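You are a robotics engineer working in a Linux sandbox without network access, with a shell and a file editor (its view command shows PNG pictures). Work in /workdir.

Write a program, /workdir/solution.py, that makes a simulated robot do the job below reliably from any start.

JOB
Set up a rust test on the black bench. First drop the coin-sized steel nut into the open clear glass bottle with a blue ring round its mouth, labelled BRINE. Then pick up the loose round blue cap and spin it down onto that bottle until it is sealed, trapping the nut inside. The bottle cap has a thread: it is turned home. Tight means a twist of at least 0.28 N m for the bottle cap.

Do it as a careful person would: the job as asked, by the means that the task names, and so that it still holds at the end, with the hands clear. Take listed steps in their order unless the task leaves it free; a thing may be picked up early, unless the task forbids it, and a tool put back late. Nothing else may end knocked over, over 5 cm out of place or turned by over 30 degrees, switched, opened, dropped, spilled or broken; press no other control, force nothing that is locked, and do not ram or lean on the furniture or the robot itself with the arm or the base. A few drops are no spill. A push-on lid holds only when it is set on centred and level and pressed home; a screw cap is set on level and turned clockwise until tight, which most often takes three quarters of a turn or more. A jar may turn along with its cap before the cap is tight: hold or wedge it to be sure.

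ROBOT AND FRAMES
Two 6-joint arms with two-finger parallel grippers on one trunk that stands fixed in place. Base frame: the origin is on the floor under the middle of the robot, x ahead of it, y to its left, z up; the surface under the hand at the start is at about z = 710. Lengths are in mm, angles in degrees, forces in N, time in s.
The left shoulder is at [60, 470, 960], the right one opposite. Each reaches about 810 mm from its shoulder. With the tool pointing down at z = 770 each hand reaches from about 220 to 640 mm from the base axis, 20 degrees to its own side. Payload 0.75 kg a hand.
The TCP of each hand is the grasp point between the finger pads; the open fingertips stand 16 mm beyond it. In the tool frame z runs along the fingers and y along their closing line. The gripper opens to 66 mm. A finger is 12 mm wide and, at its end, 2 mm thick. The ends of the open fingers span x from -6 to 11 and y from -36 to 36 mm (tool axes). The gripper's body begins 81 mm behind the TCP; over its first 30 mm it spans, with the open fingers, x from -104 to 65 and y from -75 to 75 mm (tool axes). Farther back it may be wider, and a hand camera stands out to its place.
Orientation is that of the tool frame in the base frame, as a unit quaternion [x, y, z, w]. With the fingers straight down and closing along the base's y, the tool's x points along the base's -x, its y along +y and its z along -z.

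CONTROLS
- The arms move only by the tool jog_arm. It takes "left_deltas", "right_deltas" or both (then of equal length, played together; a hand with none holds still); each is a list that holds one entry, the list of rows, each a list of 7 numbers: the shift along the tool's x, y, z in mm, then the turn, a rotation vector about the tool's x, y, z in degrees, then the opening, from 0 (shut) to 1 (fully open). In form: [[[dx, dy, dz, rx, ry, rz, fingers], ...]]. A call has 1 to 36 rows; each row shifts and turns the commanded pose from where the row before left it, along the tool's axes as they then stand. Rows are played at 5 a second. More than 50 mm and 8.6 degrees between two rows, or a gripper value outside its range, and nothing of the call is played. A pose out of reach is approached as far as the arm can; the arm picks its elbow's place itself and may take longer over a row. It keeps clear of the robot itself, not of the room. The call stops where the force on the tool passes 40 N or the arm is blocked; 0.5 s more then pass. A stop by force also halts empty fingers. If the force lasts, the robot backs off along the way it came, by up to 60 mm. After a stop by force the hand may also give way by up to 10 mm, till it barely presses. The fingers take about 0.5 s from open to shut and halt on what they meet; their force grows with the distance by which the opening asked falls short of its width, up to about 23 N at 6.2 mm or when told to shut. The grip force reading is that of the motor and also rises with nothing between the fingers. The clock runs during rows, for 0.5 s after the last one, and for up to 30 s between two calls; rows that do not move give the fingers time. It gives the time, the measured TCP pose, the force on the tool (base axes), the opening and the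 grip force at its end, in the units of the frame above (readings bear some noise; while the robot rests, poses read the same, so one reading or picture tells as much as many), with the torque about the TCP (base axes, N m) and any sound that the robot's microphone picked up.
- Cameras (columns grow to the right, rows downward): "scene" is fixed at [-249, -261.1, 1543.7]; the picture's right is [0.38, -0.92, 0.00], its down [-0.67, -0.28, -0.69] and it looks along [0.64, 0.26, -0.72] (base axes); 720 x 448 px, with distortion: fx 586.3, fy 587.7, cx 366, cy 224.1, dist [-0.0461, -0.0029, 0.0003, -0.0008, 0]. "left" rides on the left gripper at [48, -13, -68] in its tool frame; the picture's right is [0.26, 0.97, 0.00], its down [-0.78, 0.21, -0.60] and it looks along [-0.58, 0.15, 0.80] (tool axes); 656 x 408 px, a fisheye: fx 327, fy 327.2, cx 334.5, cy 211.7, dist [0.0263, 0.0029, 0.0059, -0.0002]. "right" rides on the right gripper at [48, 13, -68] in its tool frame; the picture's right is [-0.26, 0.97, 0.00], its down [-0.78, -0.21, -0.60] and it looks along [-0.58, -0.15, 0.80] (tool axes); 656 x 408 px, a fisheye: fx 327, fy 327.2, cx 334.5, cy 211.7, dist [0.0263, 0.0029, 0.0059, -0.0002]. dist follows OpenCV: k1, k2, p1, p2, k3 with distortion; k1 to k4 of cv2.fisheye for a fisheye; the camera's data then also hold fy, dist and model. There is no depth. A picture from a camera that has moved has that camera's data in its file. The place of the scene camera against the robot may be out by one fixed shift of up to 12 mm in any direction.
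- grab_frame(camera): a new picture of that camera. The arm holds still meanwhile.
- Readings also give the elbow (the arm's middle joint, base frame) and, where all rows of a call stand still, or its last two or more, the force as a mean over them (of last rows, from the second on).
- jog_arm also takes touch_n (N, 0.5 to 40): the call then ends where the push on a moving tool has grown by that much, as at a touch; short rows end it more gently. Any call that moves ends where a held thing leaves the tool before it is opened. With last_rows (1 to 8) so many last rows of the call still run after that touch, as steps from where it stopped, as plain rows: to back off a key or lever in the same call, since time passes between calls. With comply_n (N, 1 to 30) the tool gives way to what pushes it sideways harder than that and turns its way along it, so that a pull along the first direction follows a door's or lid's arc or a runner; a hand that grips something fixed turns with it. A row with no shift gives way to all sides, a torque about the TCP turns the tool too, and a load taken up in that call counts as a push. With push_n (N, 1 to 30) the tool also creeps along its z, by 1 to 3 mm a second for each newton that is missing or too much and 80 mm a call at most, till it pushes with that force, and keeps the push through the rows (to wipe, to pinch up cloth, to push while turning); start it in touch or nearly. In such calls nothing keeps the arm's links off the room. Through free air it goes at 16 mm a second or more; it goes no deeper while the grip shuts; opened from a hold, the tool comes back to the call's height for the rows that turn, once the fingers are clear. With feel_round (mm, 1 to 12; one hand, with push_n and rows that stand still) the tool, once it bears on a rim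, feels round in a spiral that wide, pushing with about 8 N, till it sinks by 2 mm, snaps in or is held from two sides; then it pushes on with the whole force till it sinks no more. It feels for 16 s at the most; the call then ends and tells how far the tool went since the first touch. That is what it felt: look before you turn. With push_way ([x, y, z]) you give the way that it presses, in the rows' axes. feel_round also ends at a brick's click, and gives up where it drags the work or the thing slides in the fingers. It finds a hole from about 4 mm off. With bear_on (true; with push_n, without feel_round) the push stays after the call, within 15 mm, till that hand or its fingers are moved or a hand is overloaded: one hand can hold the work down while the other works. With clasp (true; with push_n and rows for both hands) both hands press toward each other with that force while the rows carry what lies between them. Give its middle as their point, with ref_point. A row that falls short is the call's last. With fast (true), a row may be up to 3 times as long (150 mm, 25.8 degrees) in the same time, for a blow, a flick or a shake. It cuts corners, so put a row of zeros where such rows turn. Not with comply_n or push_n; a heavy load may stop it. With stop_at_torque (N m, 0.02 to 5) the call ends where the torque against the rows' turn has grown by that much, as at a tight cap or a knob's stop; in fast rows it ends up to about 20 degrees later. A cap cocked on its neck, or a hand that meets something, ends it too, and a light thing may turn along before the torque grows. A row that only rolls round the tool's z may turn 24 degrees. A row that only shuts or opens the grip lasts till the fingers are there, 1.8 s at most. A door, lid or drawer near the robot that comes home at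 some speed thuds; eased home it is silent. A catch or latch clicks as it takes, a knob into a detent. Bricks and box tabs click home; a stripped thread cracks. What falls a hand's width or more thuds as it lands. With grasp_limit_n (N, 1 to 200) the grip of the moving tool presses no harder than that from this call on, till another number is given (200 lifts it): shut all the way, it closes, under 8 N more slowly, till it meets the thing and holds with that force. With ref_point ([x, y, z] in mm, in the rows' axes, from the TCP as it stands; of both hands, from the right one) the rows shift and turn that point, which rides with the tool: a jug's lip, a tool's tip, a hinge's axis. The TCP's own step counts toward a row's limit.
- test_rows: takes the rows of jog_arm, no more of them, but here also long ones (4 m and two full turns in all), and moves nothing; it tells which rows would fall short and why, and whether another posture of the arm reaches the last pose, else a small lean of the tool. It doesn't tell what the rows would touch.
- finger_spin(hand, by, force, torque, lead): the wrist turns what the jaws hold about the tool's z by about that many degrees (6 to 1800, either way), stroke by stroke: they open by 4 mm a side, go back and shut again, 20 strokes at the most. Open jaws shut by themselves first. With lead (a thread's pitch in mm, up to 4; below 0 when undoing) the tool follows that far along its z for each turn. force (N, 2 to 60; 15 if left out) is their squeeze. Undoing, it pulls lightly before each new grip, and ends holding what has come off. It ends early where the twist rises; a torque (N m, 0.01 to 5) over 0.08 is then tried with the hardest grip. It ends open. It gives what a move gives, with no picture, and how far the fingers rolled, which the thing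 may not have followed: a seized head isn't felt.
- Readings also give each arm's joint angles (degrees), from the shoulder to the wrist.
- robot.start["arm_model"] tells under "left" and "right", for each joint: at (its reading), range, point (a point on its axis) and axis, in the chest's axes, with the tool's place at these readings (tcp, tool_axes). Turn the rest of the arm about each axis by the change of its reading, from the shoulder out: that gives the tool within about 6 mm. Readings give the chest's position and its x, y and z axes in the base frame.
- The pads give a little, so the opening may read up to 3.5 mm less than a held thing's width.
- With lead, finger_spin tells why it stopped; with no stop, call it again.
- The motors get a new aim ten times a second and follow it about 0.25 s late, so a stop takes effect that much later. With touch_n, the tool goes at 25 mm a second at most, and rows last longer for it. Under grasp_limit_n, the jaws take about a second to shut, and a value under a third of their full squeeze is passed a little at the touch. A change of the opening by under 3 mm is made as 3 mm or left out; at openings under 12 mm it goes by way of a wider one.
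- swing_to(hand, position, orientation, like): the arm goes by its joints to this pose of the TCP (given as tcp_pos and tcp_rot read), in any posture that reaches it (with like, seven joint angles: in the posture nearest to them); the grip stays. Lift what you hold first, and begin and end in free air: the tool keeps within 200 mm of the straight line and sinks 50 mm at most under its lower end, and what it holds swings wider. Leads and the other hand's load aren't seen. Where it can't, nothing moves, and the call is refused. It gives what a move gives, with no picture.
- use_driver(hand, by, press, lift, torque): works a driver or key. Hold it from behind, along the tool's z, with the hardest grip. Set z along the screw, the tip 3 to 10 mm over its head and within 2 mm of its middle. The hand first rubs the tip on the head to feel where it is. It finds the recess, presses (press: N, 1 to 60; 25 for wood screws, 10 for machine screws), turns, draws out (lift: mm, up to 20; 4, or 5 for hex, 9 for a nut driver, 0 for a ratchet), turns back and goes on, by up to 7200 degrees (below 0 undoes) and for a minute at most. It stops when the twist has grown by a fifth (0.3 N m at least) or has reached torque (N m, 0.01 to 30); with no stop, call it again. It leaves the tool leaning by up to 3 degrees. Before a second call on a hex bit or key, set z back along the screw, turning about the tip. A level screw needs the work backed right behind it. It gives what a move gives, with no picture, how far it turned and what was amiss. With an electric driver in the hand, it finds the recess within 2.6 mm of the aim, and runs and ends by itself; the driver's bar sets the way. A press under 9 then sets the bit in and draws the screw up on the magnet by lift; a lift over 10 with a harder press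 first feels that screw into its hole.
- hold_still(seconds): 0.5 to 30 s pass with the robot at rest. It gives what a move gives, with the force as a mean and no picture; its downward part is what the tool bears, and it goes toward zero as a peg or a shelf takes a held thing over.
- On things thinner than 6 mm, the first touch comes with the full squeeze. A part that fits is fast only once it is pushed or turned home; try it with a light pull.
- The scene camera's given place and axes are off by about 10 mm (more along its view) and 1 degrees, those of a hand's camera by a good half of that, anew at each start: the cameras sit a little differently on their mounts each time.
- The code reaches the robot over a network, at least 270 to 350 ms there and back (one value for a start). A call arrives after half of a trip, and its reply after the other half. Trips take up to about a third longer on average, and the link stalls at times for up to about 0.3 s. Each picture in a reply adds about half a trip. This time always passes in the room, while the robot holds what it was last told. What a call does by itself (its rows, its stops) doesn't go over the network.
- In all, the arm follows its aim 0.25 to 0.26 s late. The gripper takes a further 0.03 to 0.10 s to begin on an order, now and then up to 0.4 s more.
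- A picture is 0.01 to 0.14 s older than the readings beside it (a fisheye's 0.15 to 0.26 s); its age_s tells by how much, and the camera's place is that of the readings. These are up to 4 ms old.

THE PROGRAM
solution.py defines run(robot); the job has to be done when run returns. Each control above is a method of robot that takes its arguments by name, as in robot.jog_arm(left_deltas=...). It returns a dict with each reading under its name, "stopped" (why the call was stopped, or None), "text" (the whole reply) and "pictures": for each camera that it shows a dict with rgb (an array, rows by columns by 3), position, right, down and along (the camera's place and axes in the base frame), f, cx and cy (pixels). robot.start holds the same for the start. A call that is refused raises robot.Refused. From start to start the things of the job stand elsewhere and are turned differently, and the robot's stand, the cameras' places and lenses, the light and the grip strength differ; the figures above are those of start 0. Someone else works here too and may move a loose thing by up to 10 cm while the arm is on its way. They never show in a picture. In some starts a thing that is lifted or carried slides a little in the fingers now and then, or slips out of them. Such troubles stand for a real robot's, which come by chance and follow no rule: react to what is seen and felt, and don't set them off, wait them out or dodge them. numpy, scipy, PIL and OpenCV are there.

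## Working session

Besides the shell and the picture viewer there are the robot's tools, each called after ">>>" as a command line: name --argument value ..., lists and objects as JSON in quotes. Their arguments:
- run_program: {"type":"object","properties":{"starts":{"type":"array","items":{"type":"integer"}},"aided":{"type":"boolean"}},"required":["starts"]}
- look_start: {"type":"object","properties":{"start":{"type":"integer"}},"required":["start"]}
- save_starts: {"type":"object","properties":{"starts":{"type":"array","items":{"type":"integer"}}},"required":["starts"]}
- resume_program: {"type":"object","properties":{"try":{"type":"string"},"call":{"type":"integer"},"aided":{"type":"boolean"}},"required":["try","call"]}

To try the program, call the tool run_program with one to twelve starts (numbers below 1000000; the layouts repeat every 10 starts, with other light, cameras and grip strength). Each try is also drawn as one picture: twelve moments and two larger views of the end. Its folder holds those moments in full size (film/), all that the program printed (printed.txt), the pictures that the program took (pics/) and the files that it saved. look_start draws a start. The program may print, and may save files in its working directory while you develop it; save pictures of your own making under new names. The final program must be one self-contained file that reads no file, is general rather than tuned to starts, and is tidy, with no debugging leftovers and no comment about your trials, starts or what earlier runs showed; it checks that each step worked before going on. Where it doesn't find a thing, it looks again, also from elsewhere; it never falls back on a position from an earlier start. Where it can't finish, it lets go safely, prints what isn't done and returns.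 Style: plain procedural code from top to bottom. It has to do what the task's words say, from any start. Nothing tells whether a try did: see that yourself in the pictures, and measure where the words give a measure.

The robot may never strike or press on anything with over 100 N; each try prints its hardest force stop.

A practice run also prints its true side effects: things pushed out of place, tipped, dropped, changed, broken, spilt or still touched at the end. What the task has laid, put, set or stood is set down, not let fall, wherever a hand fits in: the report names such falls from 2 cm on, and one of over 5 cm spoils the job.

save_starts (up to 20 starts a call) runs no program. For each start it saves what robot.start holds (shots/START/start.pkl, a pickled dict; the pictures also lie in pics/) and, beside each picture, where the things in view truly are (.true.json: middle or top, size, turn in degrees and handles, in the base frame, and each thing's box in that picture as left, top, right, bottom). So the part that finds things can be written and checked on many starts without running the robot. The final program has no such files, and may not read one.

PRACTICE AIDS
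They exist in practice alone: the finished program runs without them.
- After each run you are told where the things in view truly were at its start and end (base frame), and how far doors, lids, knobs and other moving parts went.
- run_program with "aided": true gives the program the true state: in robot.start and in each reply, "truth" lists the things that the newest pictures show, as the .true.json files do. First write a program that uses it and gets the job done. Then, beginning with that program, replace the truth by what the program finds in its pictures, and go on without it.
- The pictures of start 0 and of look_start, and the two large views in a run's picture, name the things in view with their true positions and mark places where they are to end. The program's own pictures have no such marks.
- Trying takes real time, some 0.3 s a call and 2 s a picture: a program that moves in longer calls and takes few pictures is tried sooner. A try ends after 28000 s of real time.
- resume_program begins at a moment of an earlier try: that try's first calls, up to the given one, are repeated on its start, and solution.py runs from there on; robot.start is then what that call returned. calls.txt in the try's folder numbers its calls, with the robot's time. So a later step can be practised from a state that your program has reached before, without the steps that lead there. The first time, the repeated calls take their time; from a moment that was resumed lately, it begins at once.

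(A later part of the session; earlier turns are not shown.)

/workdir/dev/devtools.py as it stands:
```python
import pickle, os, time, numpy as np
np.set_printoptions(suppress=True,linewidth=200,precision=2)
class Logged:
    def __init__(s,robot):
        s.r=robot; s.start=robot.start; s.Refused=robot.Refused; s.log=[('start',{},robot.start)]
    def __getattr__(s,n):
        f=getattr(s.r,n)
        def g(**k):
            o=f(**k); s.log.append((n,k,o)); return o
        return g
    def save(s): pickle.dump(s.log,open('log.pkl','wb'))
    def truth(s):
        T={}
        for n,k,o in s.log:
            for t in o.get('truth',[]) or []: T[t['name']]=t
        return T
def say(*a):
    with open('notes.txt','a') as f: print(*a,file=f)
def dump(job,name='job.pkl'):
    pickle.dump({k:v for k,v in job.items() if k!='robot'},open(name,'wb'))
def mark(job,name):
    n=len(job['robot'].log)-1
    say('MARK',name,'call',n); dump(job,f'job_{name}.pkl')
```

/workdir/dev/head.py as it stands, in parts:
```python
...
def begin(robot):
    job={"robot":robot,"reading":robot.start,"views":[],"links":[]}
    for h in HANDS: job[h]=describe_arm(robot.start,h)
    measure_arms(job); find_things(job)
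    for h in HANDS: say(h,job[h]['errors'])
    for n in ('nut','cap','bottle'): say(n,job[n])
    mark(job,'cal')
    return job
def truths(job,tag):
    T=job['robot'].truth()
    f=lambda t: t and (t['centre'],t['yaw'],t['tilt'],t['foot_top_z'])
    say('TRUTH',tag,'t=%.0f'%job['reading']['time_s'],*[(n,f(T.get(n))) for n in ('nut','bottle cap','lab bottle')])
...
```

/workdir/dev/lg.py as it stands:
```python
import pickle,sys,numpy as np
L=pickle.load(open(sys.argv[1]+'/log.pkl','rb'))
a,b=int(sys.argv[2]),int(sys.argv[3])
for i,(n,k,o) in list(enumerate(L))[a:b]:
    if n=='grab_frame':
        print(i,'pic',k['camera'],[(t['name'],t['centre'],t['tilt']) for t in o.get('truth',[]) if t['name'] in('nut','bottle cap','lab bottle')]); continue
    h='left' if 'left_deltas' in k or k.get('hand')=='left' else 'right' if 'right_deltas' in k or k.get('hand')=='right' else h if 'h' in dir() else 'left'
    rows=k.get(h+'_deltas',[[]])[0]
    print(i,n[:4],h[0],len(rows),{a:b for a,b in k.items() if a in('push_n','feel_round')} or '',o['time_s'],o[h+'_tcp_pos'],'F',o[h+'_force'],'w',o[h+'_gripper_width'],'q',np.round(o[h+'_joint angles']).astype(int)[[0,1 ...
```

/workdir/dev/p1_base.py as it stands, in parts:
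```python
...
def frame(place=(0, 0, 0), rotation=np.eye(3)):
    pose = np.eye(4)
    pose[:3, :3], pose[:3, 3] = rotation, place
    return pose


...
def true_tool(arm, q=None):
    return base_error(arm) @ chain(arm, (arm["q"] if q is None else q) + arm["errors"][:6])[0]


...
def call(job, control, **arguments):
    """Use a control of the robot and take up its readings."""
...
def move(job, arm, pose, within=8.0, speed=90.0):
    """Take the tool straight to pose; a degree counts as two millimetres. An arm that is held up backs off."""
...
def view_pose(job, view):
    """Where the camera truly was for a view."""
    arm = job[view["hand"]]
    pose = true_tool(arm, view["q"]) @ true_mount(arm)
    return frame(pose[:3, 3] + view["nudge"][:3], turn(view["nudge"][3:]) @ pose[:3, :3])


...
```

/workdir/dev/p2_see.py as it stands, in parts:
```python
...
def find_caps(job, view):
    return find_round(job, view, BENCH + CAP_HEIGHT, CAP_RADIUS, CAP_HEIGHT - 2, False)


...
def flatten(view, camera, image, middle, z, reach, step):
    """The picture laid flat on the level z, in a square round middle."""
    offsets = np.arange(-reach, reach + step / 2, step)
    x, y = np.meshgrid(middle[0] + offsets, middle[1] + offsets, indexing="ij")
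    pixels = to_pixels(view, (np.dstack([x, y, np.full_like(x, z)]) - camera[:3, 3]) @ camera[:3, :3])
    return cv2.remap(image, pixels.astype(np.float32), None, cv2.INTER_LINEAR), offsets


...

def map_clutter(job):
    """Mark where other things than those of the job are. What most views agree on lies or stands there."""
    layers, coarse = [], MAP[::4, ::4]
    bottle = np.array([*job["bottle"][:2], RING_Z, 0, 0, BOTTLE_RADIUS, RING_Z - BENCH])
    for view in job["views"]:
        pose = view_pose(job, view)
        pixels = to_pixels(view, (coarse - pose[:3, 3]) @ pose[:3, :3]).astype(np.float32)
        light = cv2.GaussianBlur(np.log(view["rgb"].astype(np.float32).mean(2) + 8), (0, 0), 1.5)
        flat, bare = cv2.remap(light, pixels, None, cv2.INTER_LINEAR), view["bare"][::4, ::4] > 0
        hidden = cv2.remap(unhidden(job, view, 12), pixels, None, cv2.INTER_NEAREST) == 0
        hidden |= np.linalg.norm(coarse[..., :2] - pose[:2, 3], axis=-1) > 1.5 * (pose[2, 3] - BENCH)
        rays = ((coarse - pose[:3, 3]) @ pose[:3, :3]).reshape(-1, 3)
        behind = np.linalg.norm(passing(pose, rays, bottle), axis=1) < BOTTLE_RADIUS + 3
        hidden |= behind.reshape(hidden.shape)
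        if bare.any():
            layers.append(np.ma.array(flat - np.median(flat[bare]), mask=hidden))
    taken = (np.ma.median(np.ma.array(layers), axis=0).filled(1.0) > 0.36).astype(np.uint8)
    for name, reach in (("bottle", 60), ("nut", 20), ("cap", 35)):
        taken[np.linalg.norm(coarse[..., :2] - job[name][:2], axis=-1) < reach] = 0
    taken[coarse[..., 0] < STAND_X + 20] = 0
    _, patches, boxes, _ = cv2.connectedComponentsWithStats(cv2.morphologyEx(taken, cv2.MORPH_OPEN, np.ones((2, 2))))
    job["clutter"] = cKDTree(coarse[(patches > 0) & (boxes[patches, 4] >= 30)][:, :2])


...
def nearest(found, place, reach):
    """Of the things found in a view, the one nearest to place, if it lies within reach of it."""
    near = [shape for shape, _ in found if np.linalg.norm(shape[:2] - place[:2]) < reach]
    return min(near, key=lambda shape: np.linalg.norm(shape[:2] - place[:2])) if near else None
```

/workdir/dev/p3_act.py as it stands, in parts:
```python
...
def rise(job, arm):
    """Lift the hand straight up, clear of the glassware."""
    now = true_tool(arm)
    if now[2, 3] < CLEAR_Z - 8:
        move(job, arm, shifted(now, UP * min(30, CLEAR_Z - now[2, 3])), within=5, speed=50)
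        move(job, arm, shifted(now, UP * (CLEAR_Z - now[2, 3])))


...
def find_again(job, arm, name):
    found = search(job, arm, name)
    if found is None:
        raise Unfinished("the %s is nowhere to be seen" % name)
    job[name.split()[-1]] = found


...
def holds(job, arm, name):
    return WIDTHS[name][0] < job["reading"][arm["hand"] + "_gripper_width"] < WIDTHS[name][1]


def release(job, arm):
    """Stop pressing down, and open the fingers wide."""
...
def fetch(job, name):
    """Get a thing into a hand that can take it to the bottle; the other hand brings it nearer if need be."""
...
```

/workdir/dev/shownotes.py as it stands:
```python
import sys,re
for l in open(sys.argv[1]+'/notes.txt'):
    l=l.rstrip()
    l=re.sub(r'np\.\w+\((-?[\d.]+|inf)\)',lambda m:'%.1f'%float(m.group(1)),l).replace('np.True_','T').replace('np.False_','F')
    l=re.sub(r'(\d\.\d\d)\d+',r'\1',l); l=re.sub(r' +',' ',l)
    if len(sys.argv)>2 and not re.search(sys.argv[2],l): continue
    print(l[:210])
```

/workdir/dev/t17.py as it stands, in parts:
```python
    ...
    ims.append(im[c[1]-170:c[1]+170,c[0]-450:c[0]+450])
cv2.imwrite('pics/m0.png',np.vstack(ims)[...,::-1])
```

>>> run_program --starts '[15,25,16,13,14,24]' --aided true

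```text
start 15: the program ran to its end; ended at 671 s after 299 calls; force stops 0; side effects: none; picture: runs/025_start15/film.png
truly, at the start (base frame, mm): nut middle [412.0, -125.0, 714.0], turned -175.0 degrees; lab bottle middle [430.0, -10.0, 780.0], turned 106.0 degrees; bottle cap middle [300.0, 170.0, 718.0], turned -90.0 degrees; marker cap middle [476.0, 146.0, 718.0], turned -176.0 degrees; marker pen middle [471.0, 197.0, 719.0], turned -176.0 degrees; conical flask middle [530.0, -20.0, 782.0], turned -90.0 degrees; petri dish middle [500.0, -140.0, 717.0], turned -90.0 degrees; stirrer plate stir dial middle [573.0, 105.0, 760.0], turned to 0.0 degrees (shut 0.0, open 180.0)
truly, at the end (base frame, mm): lab bottle middle [429.0, -10.0, 780.0], turned 107.0 degrees; marker pen middle [471.0, 197.0, 719.0], turned -176.0 degrees; medium lab beaker middle [510.0, 410.0, 757.0], turned -80.0 degrees; pad of report forms middle [490.0, -290.0, 714.0], turned -85.0 degrees; bottle cap middle [429.0, -10.0, 846.0], turned 64.0 degrees; small lab beaker middle [561.0, 321.0, 748.0], turned -120.0 degrees; marker cap middle [476.0, 146.0, 718.0], turned -176.0 degrees; stirrer plate heat dial middle [573.0, 195.0, 760.0], turned to 270.0 degrees (shut 270.0, open 0.0); petri dish middle [500.0, -140.0, 717.0], turned -90.0 degrees; stirrer plate stir dial middle [573.0, 105.0, 760.0], turned to 0.0 degrees (shut 0.0, open 180.0); lab balance tare button middle [641.0, -300.0, 771.0], slid to -0.0 (shut 0.0, open 2.0); conical flask middle [530.0, -20.0, 782.0], turned -90.0 degrees
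truly, parts that move: stirrer plate stir dial turns from 0 (shut) to 180 (open) degrees: 0 at the start, 0 to 0 on the way, 0 at the end; stirrer plate heat dial turns from 270 (shut) to 0 (open) degrees: 270 at the start, 270 to 270 on the way, 270 at the end; first strip end turns from 0 (shut) to 90 (open) degrees: 0 at the start, 0 to 0 on the way, 0 at the end; second strip end turns from 0 (shut) to 90 (open) degrees: 0 at the start, 0 to 0 on the way, 0 at the end; lab balance tare button slides from 0 (shut) to 2 (open) mm: -0 at the start, -0 to -0 on the way, -0 at the end; third strip end turns from 0 (shut) to 90 (open) degrees: 0 at the start, 0 to 0 on the way, 0 at the end; lab balance side door slides from 0 (shut) to 108 (open) mm: 0 at the start, 0 to 0 on the way, 0 at the end

start 25: the program ran to its end; ended at 810 s after 383 calls; force stops 0; side effects: none; picture: runs/025_start25/film.png
truly, at the start (base frame, mm): nut middle [412.0, -125.0, 714.0], turned -175.0 degrees; lab bottle middle [430.0, -10.0, 780.0], turned 106.0 degrees; bottle cap middle [300.0, 170.0, 718.0], turned -90.0 degrees; marker cap middle [476.0, 146.0, 718.0], turned -176.0 degrees; conical flask middle [530.0, -20.0, 782.0], turned -90.0 degrees; marker pen middle [471.0, 197.0, 719.0], turned -176.0 degrees; petri dish middle [500.0, -140.0, 717.0], turned -90.0 degrees; stirrer plate stir dial middle [573.0, 105.0, 760.0], turned to 0.0 degrees (shut 0.0, open 180.0); stirrer plate heat dial middle [573.0, 195.0, 760.0], turned to 270.0 degrees (shut 270.0, open 0.0); pad of report forms middle [490.0, -290.0, 714.0], turned -85.0 degrees; small lab beaker middle [561.0, 321.0, 748.0], turned -120.0 degrees; medium lab beaker middle [510.0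, 410.0, 757.0], turned -80.0 degrees; measuring cylinder middle [700.0, -40.0, 835.0], turned -90.0 degrees; lab balance tare button middle [641.0, -300.0, 771.0], slid to -0.0 (shut 0.0, open 2.0)
truly, at the end (base frame, mm): lab bottle middle [429.0, -9.0, 780.0], turned 99.0 degrees; marker pen middle [471.0, 197.0, 719.0], turned -176.0 degrees; medium lab beaker middle [510.0, 410.0, 757.0], turned -80.0 degrees; pad of report forms middle [490.0, -290.0, 714.0], turned -85.0 degrees; bottle cap middle [429.0, -9.0, 846.0], turned 60.0 degrees; small lab beaker middle [561.0, 321.0, 748.0], turned -120.0 degrees; marker cap middle [476.0, 146.0, 718.0], turned -176.0 degrees; stirrer plate heat dial middle [573.0, 195.0, 760.0], turned to 270.0 degrees (shut 270.0, open 0.0); first strip end middle [470.0, 504.0, 711.0], turned to 0.0 degrees (shut 0.0, open 90.0); petri dish middle [500.0, -140.0, 717.0], turned -90.0 degrees; blue bottle cap middle [660.0, 450.0, 878.0], turned -90.0 degrees; stirrer plate stir dial middle [573.0, 105.0, 760.0], turned to 0.0 degrees (shut 0.0, open 180.0); lab balance tare button middle [641.0, -300.0, 771.0], slid to -0.0 (shut 0.0, open 2.0); conical flask middle [530.0, -20.0, 782.0], turned -90.0 degrees; water bottle middle [660.0, 450.0, 796.0], turned -90.0 degrees; fourth strip end middle [567.0, 514.0, 711.0], turned to 0.0 degrees (shut 0.0, open 90.0)
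truly, parts that move: stirrer plate stir dial turns from 0 (shut) to 180 (open) degrees: 0 at the start, 0 to 0 on the way, 0 at the end; stirrer plate heat dial turns from 270 (shut) to 0 (open) degrees: 270 at the start, 270 to 270 on the way, 270 at the end; lab balance tare button slides from 0 (shut) to 2 (open) mm: -0 at the start, -0 to -0 on the way, -0 at the end; first strip end turns from 0 (shut) to 90 (open) degrees: 0 at the start, 0 to 0 on the way, 0 at the end; second strip end turns from 0 (shut) to 90 (open) degrees: 0 at the start, 0 to 0 on the way, 0 at the end; third strip end turns from 0 (shut) to 90 (open) degrees: 0 at the start, 0 to 0 on the way, 0 at the end; lab balance side door slides from 0 (shut) to 108 (open) mm: 0 at the start, 0 to 0 on the way, 0 at the end; fourth strip end turns from 0 (shut) to 90 (open) degrees: 0 at the start, 0 to 0 on the way, 0 at the end

start 16: the program ran to its end; ended at 714 s after 319 calls; force stops 0; side effects: none; picture: runs/025_start16/film.png
truly, at the start (base frame, mm): nut middle [450.0, -185.0, 714.0], turned 142.0 degrees; lab bottle middle [432.0, 16.0, 780.0], turned 75.0 degrees; bottle cap middle [350.0, 120.0, 718.0], turned -90.0 degrees; marker pen middle [521.0, 147.0, 719.0], turned -176.0 degrees; medium lab beaker middle [560.0, 360.0, 757.0], turned -80.0 degrees; stirrer plate heat dial middle [623.0, 145.0, 760.0], turned to 270.0 degrees (shut 270.0, open 0.0); small lab beaker middle [611.0, 271.0, 748.0], turned -120.0 degrees; stirrer plate stir dial middle [623.0, 55.0, 760.0], turned to 0.0 degrees (shut 0.0, open 180.0); blue bottle cap middle [710.0, 400.0, 878.0], turned -90.0 degrees; first strip end middle [520.0, 454.0, 711.0], turned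 to 0.0 degrees (shut 0.0, open 90.0); conical flask middle [580.0, -70.0, 782.0], turned -90.0 degrees
truly, at the end (base frame, mm): lab bottle middle [421.0, 12.0, 780.0], turned 79.0 degrees; bottle cap middle [421.0, 12.0, 846.0], turned 51.0 degrees; pad of report forms middle [540.0, -340.0, 714.0], turned -85.0 degrees; medium lab beaker middle [560.0, 360.0, 757.0], turned -80.0 degrees; marker pen middle [521.0, 147.0, 719.0], turned -176.0 degrees; petri dish middle [550.0, -190.0, 717.0], turned -90.0 degrees; first strip end middle [520.0, 454.0, 711.0], turned to 0.0 degrees (shut 0.0, open 90.0); small lab beaker middle [611.0, 271.0, 748.0], turned -120.0 degrees; marker cap middle [526.0, 96.0, 718.0], turned -176.0 degrees; second strip end middle [551.0, 469.0, 711.0], turned to 0.0 degrees (shut 0.0, open 90.0); conical flask middle [580.0, -70.0, 782.0], turned -90.0 degrees; stirrer plate heat dial middle [623.0, 145.0, 760.0], turned to 270.0 degrees (shut 270.0, open 0.0); blue bottle cap middle [710.0, 400.0, 878.0], turned -90.0 degrees
truly, parts that move: stirrer plate heat dial turns from 270 (shut) to 0 (open) degrees: 270 at the start, 270 to 270 on the way, 270 at the end; stirrer plate stir dial turns from 0 (shut) to 180 (open) degrees: 0 at the start, 0 to 0 on the way, 0 at the end; first strip end turns from 0 (shut) to 90 (open) degrees: 0 at the start, 0 to 0 on the way, 0 at the end; second strip end turns from 0 (shut) to 90 (open) degrees: 0 at the start, 0 to 0 on the way, 0 at the end; third strip end turns from 0 (shut) to 90 (open) degrees: 0 at the start, 0 to 0 on the way, 0 at the end; fourth strip end turns from 0 (shut) to 90 (open) degrees: 0 at the start, 0 to 0 on the way, 0 at the end; lab balance tare button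 slides from 0 (shut) to 2 (open) mm: -0 at the start, -0 to -0 on the way, -0 at the end; lab balance side door slides from 0 (shut) to 108 (open) mm: 0 at the start, 0 to 0 on the way, 0 at the end

start 13: the program ran to its end; ended at 632 s after 294 calls; force stops 0; side effects: none; picture: runs/025_start13/film.png
truly, at the start (base frame, mm): nut middle [264.0, -193.0, 714.0], turned -150.0 degrees; lab bottle middle [414.0, 62.0, 780.0], turned -101.0 degrees; bottle cap middle [300.0, 170.0, 718.0], turned -90.0 degrees; conical flask middle [530.0, -20.0, 782.0], turned -90.0 degrees; petri dish middle [500.0, -140.0, 717.0], turned -90.0 degrees; marker cap middle [476.0, 146.0, 718.0], turned -176.0 degrees; marker pen middle [471.0, 197.0, 719.0], turned -176.0 degrees
truly, at the end (base frame, mm): lab bottle middle [411.0, 62.0, 780.0], turned -103.0 degrees; bottle cap middle [411.0, 62.0, 846.0], turned 73.0 degrees; pad of report forms middle [490.0, -290.0, 714.0], turned -85.0 degrees; medium lab beaker middle [510.0, 410.0, 757.0], turned -80.0 degrees; marker pen middle [471.0, 197.0, 719.0], turned -176.0 degrees; small lab beaker middle [561.0, 321.0, 748.0], turned -120.0 degrees; petri dish middle [500.0, -140.0, 717.0], turned -90.0 degrees; marker cap middle [476.0, 146.0, 718.0], turned -176.0 degrees; stirrer plate heat dial middle [573.0, 195.0, 760.0], turned to 270.0 degrees (shut 270.0, open 0.0); first strip end middle [470.0, 504.0, 711.0], turned to 0.0 degrees (shut 0.0, open 90.0); lab balance tare button middle [641.0, -300.0, 771.0], slid to -0.0 (shut 0.0, open 2.0); blue bottle cap middle [660.0, 450.0, 878.0], turned -90.0 degrees; second strip end middle [501.0, 519.0, 711.0], turned to 0.0 degrees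 (shut 0.0, open 90.0); stirrer plate stir dial middle [573.0, 105.0, 760.0], turned to 0.0 degrees (shut 0.0, open 180.0); aluminium strip middle [470.0, 554.0, 711.0], turned -90.0 degrees; conical flask middle [530.0, -20.0, 782.0], turned -90.0 degrees
truly, parts that move: stirrer plate heat dial turns from 270 (shut) to 0 (open) degrees: 270 at the start, 270 to 270 on the way, 270 at the end; first strip end turns from 0 (shut) to 90 (open) degrees: 0 at the start, 0 to 0 on the way, 0 at the end; stirrer plate stir dial turns from 0 (shut) to 180 (open) degrees: 0 at the start, 0 to 0 on the way, 0 at the end; second strip end turns from 0 (shut) to 90 (open) degrees: 0 at the start, 0 to 0 on the way, 0 at the end; third strip end turns from 0 (shut) to 90 (open) degrees: 0 at the start, 0 to 0 on the way, 0 at the end; lab balance tare button slides from 0 (shut) to 2 (open) mm: -0 at the start, -0 to -0 on the way, -0 at the end; lab balance side door slides from 0 (shut) to 108 (open) mm: 0 at the start, 0 to 0 on the way, 0 at the end

start 14: the program ran to its end; ended at 595 s after 275 calls; force stops 0; side effects: none; picture: runs/025_start14/film.png
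truly, at the start (base frame, mm): nut middle [427.0, -74.0, 714.0], turned -166.0 degrees; lab bottle middle [291.0, -2.0, 780.0], turned 120.0 degrees; bottle cap middle [300.0, 120.0, 718.0], turned -90.0 degrees; marker pen middle [471.0, 147.0, 719.0], turned -176.0 degrees; marker cap middle [476.0, 96.0, 718.0], turned -176.0 degrees; stirrer plate heat dial middle [573.0, 145.0, 760.0], turned to 270.0 degrees (shut 270.0, open 0.0); stirrer plate stir dial middle [573.0, 55.0, 760.0], turned to 0.0 degrees (shut 0.0, open 180.0); conical flask middle [530.0, -70.0, 782.0], turned -90.0 degrees; small lab beaker middle [561.0, 271.0, 748.0], turned -120.0 degrees; medium lab beaker middle [510.0, 360.0, 757.0], turned -80.0 degrees; petri dish middle [500.0, -190.0, 717.0], turned -90.0 degrees; blue bottle cap middle [660.0, 400.0, 878.0], turned -90.0 degrees
truly, at the end (base frame, mm): lab bottle middle [291.0, -1.0, 780.0], turned 116.0 degrees; bottle cap middle [291.0, -1.0, 846.0], turned -77.0 degrees; medium lab beaker middle [510.0, 360.0, 757.0], turned -80.0 degrees; pad of report forms middle [490.0, -340.0, 714.0], turned -85.0 degrees; marker pen middle [471.0, 147.0, 719.0], turned -176.0 degrees; petri dish middle [500.0, -190.0, 717.0], turned -90.0 degrees; first strip end middle [470.0, 454.0, 711.0], turned to 0.0 degrees (shut 0.0, open 90.0); marker cap middle [476.0, 96.0, 718.0], turned -176.0 degrees; second strip end middle [501.0, 469.0, 711.0], turned to 0.0 degrees (shut 0.0, open 90.0); aluminium strip middle [470.0, 504.0, 711.0], turned -90.0 degrees; conical flask middle [530.0, -70.0, 782.0], turned -90.0 degrees; lab balance tare button middle [641.0, -350.0, 771.0], slid to -0.0 (shut 0.0, open 2.0); aluminium strip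 middle [501.0, 519.0, 711.0], turned -90.0 degrees; aluminium strip middle [538.0, 507.0, 711.0], turned -90.0 degrees; spent specimen piece middle [465.0, 575.0, 711.0], turned 180.0 degrees; stirrer plate stir dial middle [573.0, 55.0, 760.0], turned to 0.0 degrees (shut 0.0, open 180.0)
truly, parts that move: stirrer plate heat dial turns from 270 (shut) to 0 (open) degrees: 270 at the start, 270 to 270 on the way, 270 at the end; stirrer plate stir dial turns from 0 (shut) to 180 (open) degrees: 0 at the start, 0 to 0 on the way, 0 at the end; first strip end turns from 0 (shut) to 90 (open) degrees: 0 at the start, 0 to 0 on the way, 0 at the end; second strip end turns from 0 (shut) to 90 (open) degrees: 0 at the start, 0 to 0 on the way, 0 at the end; third strip end turns from 0 (shut) to 90 (open) degrees: 0 at the start, 0 to 0 on the way, 0 at the end; fourth strip end turns from 0 (shut) to 90 (open) degrees: 0 at the start, 0 to 0 on the way, 0 at the end; lab balance tare button slides from 0 (shut) to 2 (open) mm: -0 at the start, -0 to -0 on the way, -0 at the end; lab balance side door slides from 0 (shut) to 108 (open) mm: 0 at the start, 0 to 0 on the way, 0 at the end

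start 24: the program ran to its end; ended at 591 s after 279 calls; force stops 0; side effects: none; picture: runs/025_start24/film.png
truly, at the start (base frame, mm): nut middle [427.0, -74.0, 714.0], turned -165.0 degrees; lab bottle middle [291.0, -2.0, 780.0], turned 120.0 degrees; bottle cap middle [300.0, 120.0, 718.0], turned -90.0 degrees; conical flask middle [530.0, -70.0, 782.0], turned -90.0 degrees; marker pen middle [471.0, 147.0, 719.0], turned -176.0 degrees; marker cap middle [476.0, 96.0, 718.0], turned -176.0 degrees; stirrer plate heat dial middle [573.0, 145.0, 760.0], turned to 270.0 degrees (shut 270.0, open 0.0); petri dish middle [500.0, -190.0, 717.0], turned -90.0 degrees; medium lab beaker middle [510.0, 360.0, 757.0], turned -80.0 degrees; small lab beaker middle [561.0, 271.0, 748.0], turned -120.0 degrees; stirrer plate stir dial middle [573.0, 55.0, 760.0], turned to 0.0 degrees (shut 0.0, open 180.0)
truly, at the end (base frame, mm): lab bottle middle [292.0, 0.0, 780.0], turned 117.0 degrees; bottle cap middle [292.0, 0.0, 846.0], turned -73.0 degrees; medium lab beaker middle [510.0, 360.0, 757.0], turned -80.0 degrees; pad of report forms middle [490.0, -340.0, 714.0], turned -85.0 degrees; marker pen middle [471.0, 147.0, 719.0], turned -176.0 degrees; petri dish middle [500.0, -190.0, 717.0], turned -90.0 degrees; small lab beaker middle [561.0, 271.0, 748.0], turned -120.0 degrees; first strip end middle [470.0, 454.0, 711.0], turned to 0.0 degrees (shut 0.0, open 90.0); marker cap middle [476.0, 96.0, 718.0], turned -176.0 degrees; second strip end middle [501.0, 469.0, 711.0], turned to 0.0 degrees (shut 0.0, open 90.0); stirrer plate heat dial middle [573.0, 145.0, 760.0], turned to 270.0 degrees (shut 270.0, open 0.0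); aluminium strip middle [470.0, 504.0, 711.0], turned -90.0 degrees; conical flask middle [530.0, -70.0, 782.0], turned -90.0 degrees; third strip end middle [538.0, 457.0, 711.0], turned to 0.0 degrees (shut 0.0, open 90.0); lab balance tare button middle [641.0, -350.0, 771.0], slid to -0.0 (shut 0.0, open 2.0); aluminium strip middle [501.0, 519.0, 711.0], turned -90.0 degrees
truly, parts that move: stirrer plate heat dial turns from 270 (shut) to 0 (open) degrees: 270 at the start, 270 to 270 on the way, 270 at the end; stirrer plate stir dial turns from 0 (shut) to 180 (open) degrees: 0 at the start, 0 to 0 on the way, 0 at the end; first strip end turns from 0 (shut) to 90 (open) degrees: 0 at the start, 0 to 0 on the way, 0 at the end; second strip end turns from 0 (shut) to 90 (open) degrees: 0 at the start, 0 to 0 on the way, 0 at the end; third strip end turns from 0 (shut) to 90 (open) degrees: 0 at the start, 0 to 0 on the way, 0 at the end; fourth strip end turns from 0 (shut) to 90 (open) degrees: 0 at the start, 0 to 0 on the way, 0 at the end; lab balance tare button slides from 0 (shut) to 2 (open) mm: -0 at the start, -0 to -0 on the way, -0 at the end; lab balance side door slides from 0 (shut) to 108 (open) mm: 0 at the start, 0 to 0 on the way, 0 at the end
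```

```bash
cd /workdir; cat > dev/summ.py <<'E'
import sys,re
for d in sys.argv[1:]:
    N=open(d+'/notes.txt').read().split('\n'); out=[]
    tw=[]
    for l in N:
        l=re.sub(r'np\.\w+\((-?[\d.]+|inf)\)',lambda m:'%.0f'%float(m.group(1)),l).replace('np.True_','T').replace('np.False_','F')
        w=l.split()
        if not w: continue
        if w[0]=='plan': out.append(w[1]+re.sub(r"[ ']",'',l[l.index('('):]))
        elif l.startswith('turn plan'): out.append('TURN'+re.sub(r"[ ']",'',l[l.index('('):]))
        elif w[0]=='sunken': out.append('sk%.2f'%float(w[1]))
        elif w[0]=='sink': out.append('sink%d:%s'%(l.count('['),l.split()[-1].strip(']')))
        elif w[0]=='turned': tw.append((float(w[3]),-float(w[-2])))
        elif w[0]=='stroke': out.append('S%.0f[%s|h%.2f]'%(float(w[1]),' '.join('%.2f'%t[0] for t in tw[-3:]),tw[-1][1] if tw else 0)); tw=[]
        elif w[0] in('FAIL','BLOCKED'): out.append(l[:90])
        elif w[0]=='hold': out.append('hw'+w[2])
        elif w[0]=='TRUTH' and w[1]=='end':
            v=re.findall(r'\(\[([^\]]*)\], (-?[\d.]+), (\d+)',l); out.append('END '+' '.join('(%s)t%s'%(a.replace('.0','').replace(' ',''),c) for a,b,c in v))
    print(d.split('/')[-1],' '.join(out))
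E
python3 dev/summ.py runs/025_*
```

```text
025_start13 nut(23,right,28,12,T) sk0.85 cap(5,left,-80,0,T) sink7:-10.5 TURN(6,left,90,0,280,56) hw61.5 S264[0.09 0.37 0.60|h0.37] END (416,67,718)t0 (411,62,846)t0 (411,62,780)t0
025_start14 nut(15,right,195,12,T) sk0.88 cap(9,left,50,0,T) sink5:-10.6 TURN(6,left,80,0,280,93) hw61.7 S267[0.08 0.42 0.57|h0.22] END (290,-3,718)t0 (291,-1,846)t0 (291,-1,780)t0
025_start15 nut(34,right,185,24,T) sk0.84 cap(28,left,-80,-20,T) sink4:-10.2 TURN(37,right,110,-26,80,-53) hw60.8 S120[0.05 0.14 0.22|h0.07] S200[0.09 0.08 0.17|h0.06] S269[0.30 0.47 0.57|h0.46] END (431,-6,718)t0 (429,-10,846)t0 (429,-10,780)t0
025_start16 nut(23,right,143,12,T) sk0.78 cap(18,left,-70,-14,T) sink7:-10.6 TURN(26,left,-20,-14,80,74) hw62.1 S119[0.08 0.12 0.16|h0.06] S199[-0.01 0.09 0.12|h-0.00] S268[0.52 0.52 0.64|h0.38] END (431,22,718)t0 (421,12,846)t0 (421,12,780)t0
025_start24 nut(16,right,196,12,T) sk0.86 cap(10,left,50,0,T) sink6:-10.6 TURN(6,left,80,0,280,93) hw61.6 S264[0.11 0.17 0.58|h0.20] END (289,5,718)t0 (292,0,846)t0 (292,0,780)t0
025_start25 nut(35,right,184,24,T) sk0.84 cap(28,left,-80,-20,T) sink9:-0.8 sink6:-8.2 TURN(37,right,110,-26,80,-52) hw62.5 S119[0.11 0.12 0.16|h0.16] S200[0.05 0.13 0.17|h0.07] S273[0.17 0.54 0.61|h0.46] END (434,-8,718)t0 (429,-9,846)t0 (429,-9,780)t0
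```

```bash
cd /workdir; cat > solution.py <<'E'
exec(open('/workdir/dev/head.py').read())
def run(robot):
    robot=Logged(robot)
    try:
        job=begin(robot)
        for i in range(7):
            arm = fetch(job, "cap")
            rise(job,arm)
            base=true_tool(arm)
            spot=np.array([340,150.,897])
            move(job,arm,frame(spot+[-30,-40,0],base[:3,:3]))
            for k in range(2 if i<2 else 0):
                move(job,arm,frame(spot+[10,60,0],base[:3,:3])); move(job,arm,frame(spot+[-30,-40,0],base[:3,:3]))
            say('carried',holds(job,arm,'cap'))
            if holds(job,arm,'cap'):
                rows=[[3,8,0,0,2,0,0],[3,8,0,0,3,0,0],[3,8,0,0,3,0,0.6],[3,8,0,0,3,0,0.66],[3,8,0,0,3,0,0.7],[0,0,0,0,0,0,1]]
                call(job,'jog_arm',**{arm['hand']+'_deltas':[rows]})
            release(job,arm)
            find_again(job,arm,'cap'); truths(job,'dropped'); say(job['cap'])
            if robot.truth()['bottle cap']['tilt']>20: break
    except Unfinished as e: say('FAIL',e); truths(job,'fail')
    finally: dump(job,'job_end.pkl'); robot.save()
E
```

```text
(no output)
```

>>> run_program --starts '[4]' --aided true

```text
start 4: the program ran to its end; ended at 278 s after 123 calls; force stops 0; side effects: none; picture: runs/026_start4/film.png
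truly, at the start (base frame, mm): nut middle [427.0, -74.0, 714.0], turned -165.0 degrees; lab bottle middle [291.0, -2.0, 780.0], turned 120.0 degrees; bottle cap middle [300.0, 120.0, 718.0], turned -90.0 degrees; marker pen middle [471.0, 147.0, 719.0], turned -176.0 degrees; marker cap middle [476.0, 96.0, 718.0], turned -176.0 degrees; stirrer plate heat dial middle [573.0, 145.0, 760.0], turned to 270.0 degrees (shut 270.0, open 0.0); stirrer plate stir dial middle [573.0, 55.0, 760.0], turned to 0.0 degrees (shut 0.0, open 180.0); conical flask middle [530.0, -70.0, 782.0], turned -90.0 degrees; small lab beaker middle [561.0, 271.0, 748.0], turned -120.0 degrees; medium lab beaker middle [510.0, 360.0, 757.0], turned -80.0 degrees
truly, at the end (base frame, mm): nut middle [427.0, -74.0, 714.0], turned -165.0 degrees; lab bottle middle [291.0, -2.0, 780.0], turned 120.0 degrees; bottle cap middle [328.0, 137.0, 718.0], turned -36.0 degrees; marker pen middle [471.0, 147.0, 719.0], turned -176.0 degrees; marker cap middle [476.0, 96.0, 718.0], turned -176.0 degrees; stirrer plate heat dial middle [573.0, 145.0, 760.0], turned to 270.0 degrees (shut 270.0, open 0.0); stirrer plate stir dial middle [573.0, 55.0, 760.0], turned to 0.0 degrees (shut 0.0, open 180.0); pad of report forms middle [490.0, -340.0, 714.0], turned -85.0 degrees; conical flask middle [530.0, -70.0, 782.0], turned -90.0 degrees; small lab beaker middle [561.0, 271.0, 748.0], turned -120.0 degrees; medium lab beaker middle [510.0, 360.0, 757.0], turned -80.0 degrees; petri dish middle [500.0, -190.0, 717.0], turned -90.0 degrees; lab balance tare button middle [641.0, -350.0, 771.0], slid to -0.0 (shut 0.0, open 2.0); first strip end middle [470.0, 454.0, 711.0], turned to 0.0 degrees (shut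 0.0, open 90.0)
truly, parts that move: stirrer plate heat dial turns from 270 (shut) to 0 (open) degrees: 270 at the start, 270 to 270 on the way, 270 at the end; stirrer plate stir dial turns from 0 (shut) to 180 (open) degrees: 0 at the start, 0 to 0 on the way, 0 at the end; first strip end turns from 0 (shut) to 90 (open) degrees: 0 at the start, 0 to 0 on the way, 0 at the end; second strip end turns from 0 (shut) to 90 (open) degrees: 0 at the start, 0 to 0 on the way, 0 at the end; third strip end turns from 0 (shut) to 90 (open) degrees: 0 at the start, 0 to 0 on the way, 0 at the end; lab balance tare button slides from 0 (shut) to 2 (open) mm: -0 at the start, -0 to -0 on the way, -0 at the end
```

```bash
cd /workdir; d=$(ls -d runs/026*); python3 dev/shownotes.py $d | sed "s/('nut.*('bottle cap/(cap/" | cut -c1-140; grep -c "left the tool" $d/calls.txt; python3 dev/lg.py $d 80 600 | grep "left the tool" | cut -c1-200
```

```text
left [ 0.35 0.08 0.24 -3.97 0.83 0.7 2.45 -3.06 1.28 0.27 -0.09 -3.66 3.79 12.31 -0.1 -0.1 -0.05]
right [ 1.77 0.29 0.12 -2.82 -4.98 1.98 -2.45 3.06 -1.96 -0.38 -0.43 -2.47 0.32 7.6 0.05 -0.85 0.05]
nut [433.88 -67.78 718. 14.9 ]
cap [304.15 123.86 726. -0. -0. 20.8 12.63]
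bottle [297.24 1.73 834.75 0. -0. 20.77 1.51]
MARK cal call 85
plan cap (8.4, 'left', 50.0, 0, T)
 gripped cap [304.81 123.44 727.03] [303.75 123.67 727.5 ] 40.3
carried True
TRUTH dropped t=277 (cap', ([328.0, 137.0, 718.0], -36.0, 180, [710.0, 726.0])) ('lab bottle', ([291.0, -2.0, 780.0], 120.0, 0, [710.0, 850.
[332.35 141.53 726. 0. -0. 20.93 13.52]
0
```

```bash
cd /workdir; cat > dev/t20.py <<'E'
exec(open('/workdir/dev/head.py').read())
ims=[]
def crop(job,i,spot,tag):
    v=job['views'][i]; cam=view_pose(job,v)
    flat,_=flatten(v,cam,v['rgb'],spot,726,36,0.3)
    cv2.putText(flat,'%s %d %s'%(tag,i,(cam[:3,3]-spot[:3]).astype(int)),(2,12),0,0.4,(255,255,0),1); ims.append(flat)
job=pickle.load(open('runs/026_start4/job_end.pkl','rb'))
n=len(job['views']); print(n)
crop(job,n-1,job['cap'],'over')
c0=np.array([304.15,123.86,726])
for i in (2,4,24,25,27): crop(job,i,c0,'up')
for p in ('runs/025_start15/job_end.pkl','runs/025_start13/job_end.pkl'):
    job=pickle.load(open(p,'rb')); c=pickle.load(open(p.replace('end','cal'),'rb'))['cap']
    k=[i for i,v in enumerate(job['views']) if abs(v['width']-58)<1.5]
    for i in (k[0],k[1]): crop(job,i,c,'up')
cv2.imwrite('pics/m0.png',np.vstack([np.hstack(ims[i:i+5]) for i in range(0,len(ims),5)])[...,::-1])
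E
python3 dev/t20.py; grep -h "bring" runs/018_start4/notes.txt runs/019_start4/notes.txt | cut -c1-80; for r in 015 016 017; do echo $r; python3 dev/lg.py runs/${r}_start4 0 600 | grep "left the tool" | cut -c1-100; done
```

```text
29
  bring False [ 0.2   0.25 -0.75] [-0.2  -0.65 -0.  ] [297.53   2.54 834.75  -0.
  bring True [-0.32  0.14 -0.74] [-0.21 -2.28  0.  ] [297.6    2.44 834.75  -0. 
  bring False [ 0.14  0.21 -0.69] [-0.28 -0.54  0.  ] [297.72   2.44 834.75  -0.
  bring True [-0.38  0.11 -0.6 ] [-0.31 -1.75  0.  ] [297.64   2.68 834.75  -0. 
015
016
181 jog_ r 23  394.8 [301.2, -78.4, 958.0] F [0.1, 0.6, 0.8] w 0.0 q [56, 25, 74, 4, 86, -6] stopped
017
```

View /workdir/pics/m0.png

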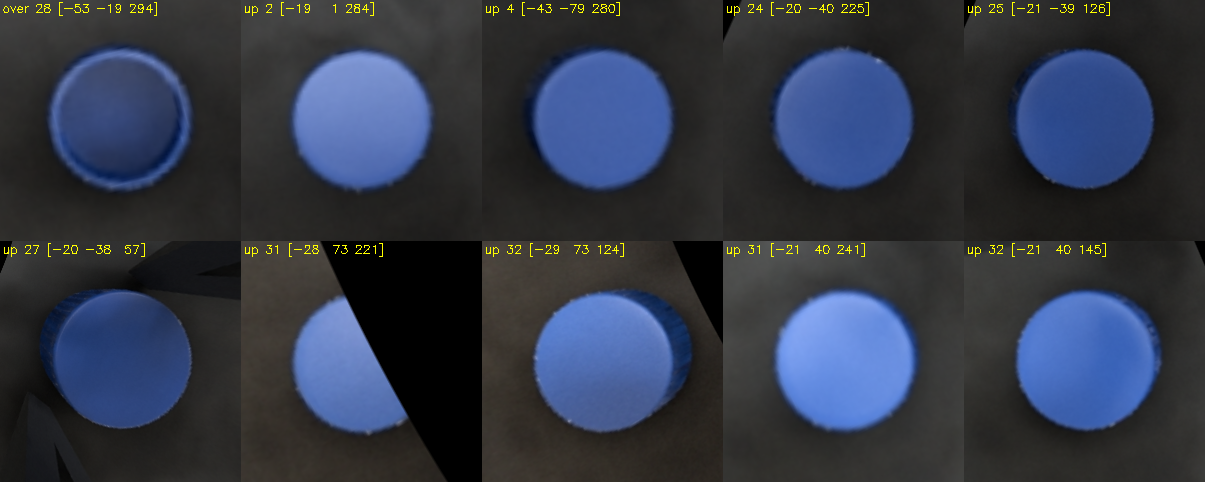

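```bash
cd /workdir; python3 - <<'E'
s=open('dev/p2_see.py').read()
def rep(a,b):
    global s
    assert s.count(a)==1,(a,s.count(a))
    s=s.replace(a,b)
rep('''def map_clutter(job):''','''def upside_down(job, view):
    """Whether the cap on the bench shows its open side: a bright rim round a darker inside."""
    flat, offsets = flatten(view, view_pose(job, view), view["rgb"][..., 2].astype(np.float32), job["cap"],
                            job["cap"][2], CAP_RADIUS + 1, 0.25)
    rounds = cv2.warpPolar(flat, (len(offsets) // 2, 72), [len(offsets) // 2] * 2, len(offsets) // 2, cv2.INTER_LINEAR)
    away = offsets[len(offsets) // 2:-1]
    inside, rim = rounds[:, (away > 13) & (away < 17)].mean(1), rounds[:, (away > 17.5) & (away < 20.5)].max(1)
    ratio=np.median(inside / (rim + 1))
    return ratio


def map_clutter(job):''')
open('dev/p2_see.py','w').write(s)
E
cat > dev/t21.py <<'E'
exec(open('/workdir/dev/head.py').read())
import glob
job=pickle.load(open('runs/026_start4/job_end.pkl','rb')); print('over',upside_down(job,job['views'][-1]))
for p in glob.glob('runs/025_*/job_end.pkl')+glob.glob('runs/022_*/job_end.pkl'):
    job=pickle.load(open(p,'rb')); c=pickle.load(open(p.replace('end','cal'),'rb'))['cap']; r=[]
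    for i,v in enumerate(job['views']):
        if i>23 and true_tool(job[v['hand']],v['q'])[2,3]<760 and v['width']>38:
            s=nearest(find_caps(job,v),c,150)
            if s is not None: job['cap']=s; r.append(upside_down(job,v))
    print(p,np.array(r))
E
python3 dev/t21.py
```

```text
over 0.62089485
runs/025_start15/job_end.pkl [0.98 0.98 0.97]
runs/025_start14/job_end.pkl [0.96 0.97 0.97]
runs/025_start16/job_end.pkl [0.97 0.98 0.97]
runs/025_start13/job_end.pkl [0.96 0.98 0.99]
runs/025_start25/job_end.pkl [0.98 0.98 0.97]
runs/025_start24/job_end.pkl [0.97 0.97 0.95]
runs/022_start3/job_end.pkl [0.96 0.97 0.99]
runs/022_start5/job_end.pkl [0.97 0.98 0.98]
runs/022_start7/job_end.pkl [0.97 0.98 0.99]
runs/022_start6/job_end.pkl [0.97 0.98 0.98]
runs/022_start2/job_end.pkl [0.99 1.   1.03]
runs/022_start9/job_end.pkl [0.97 0.98 0.97]
runs/022_start0/job_end.pkl [0.98 1.   1.01]
```

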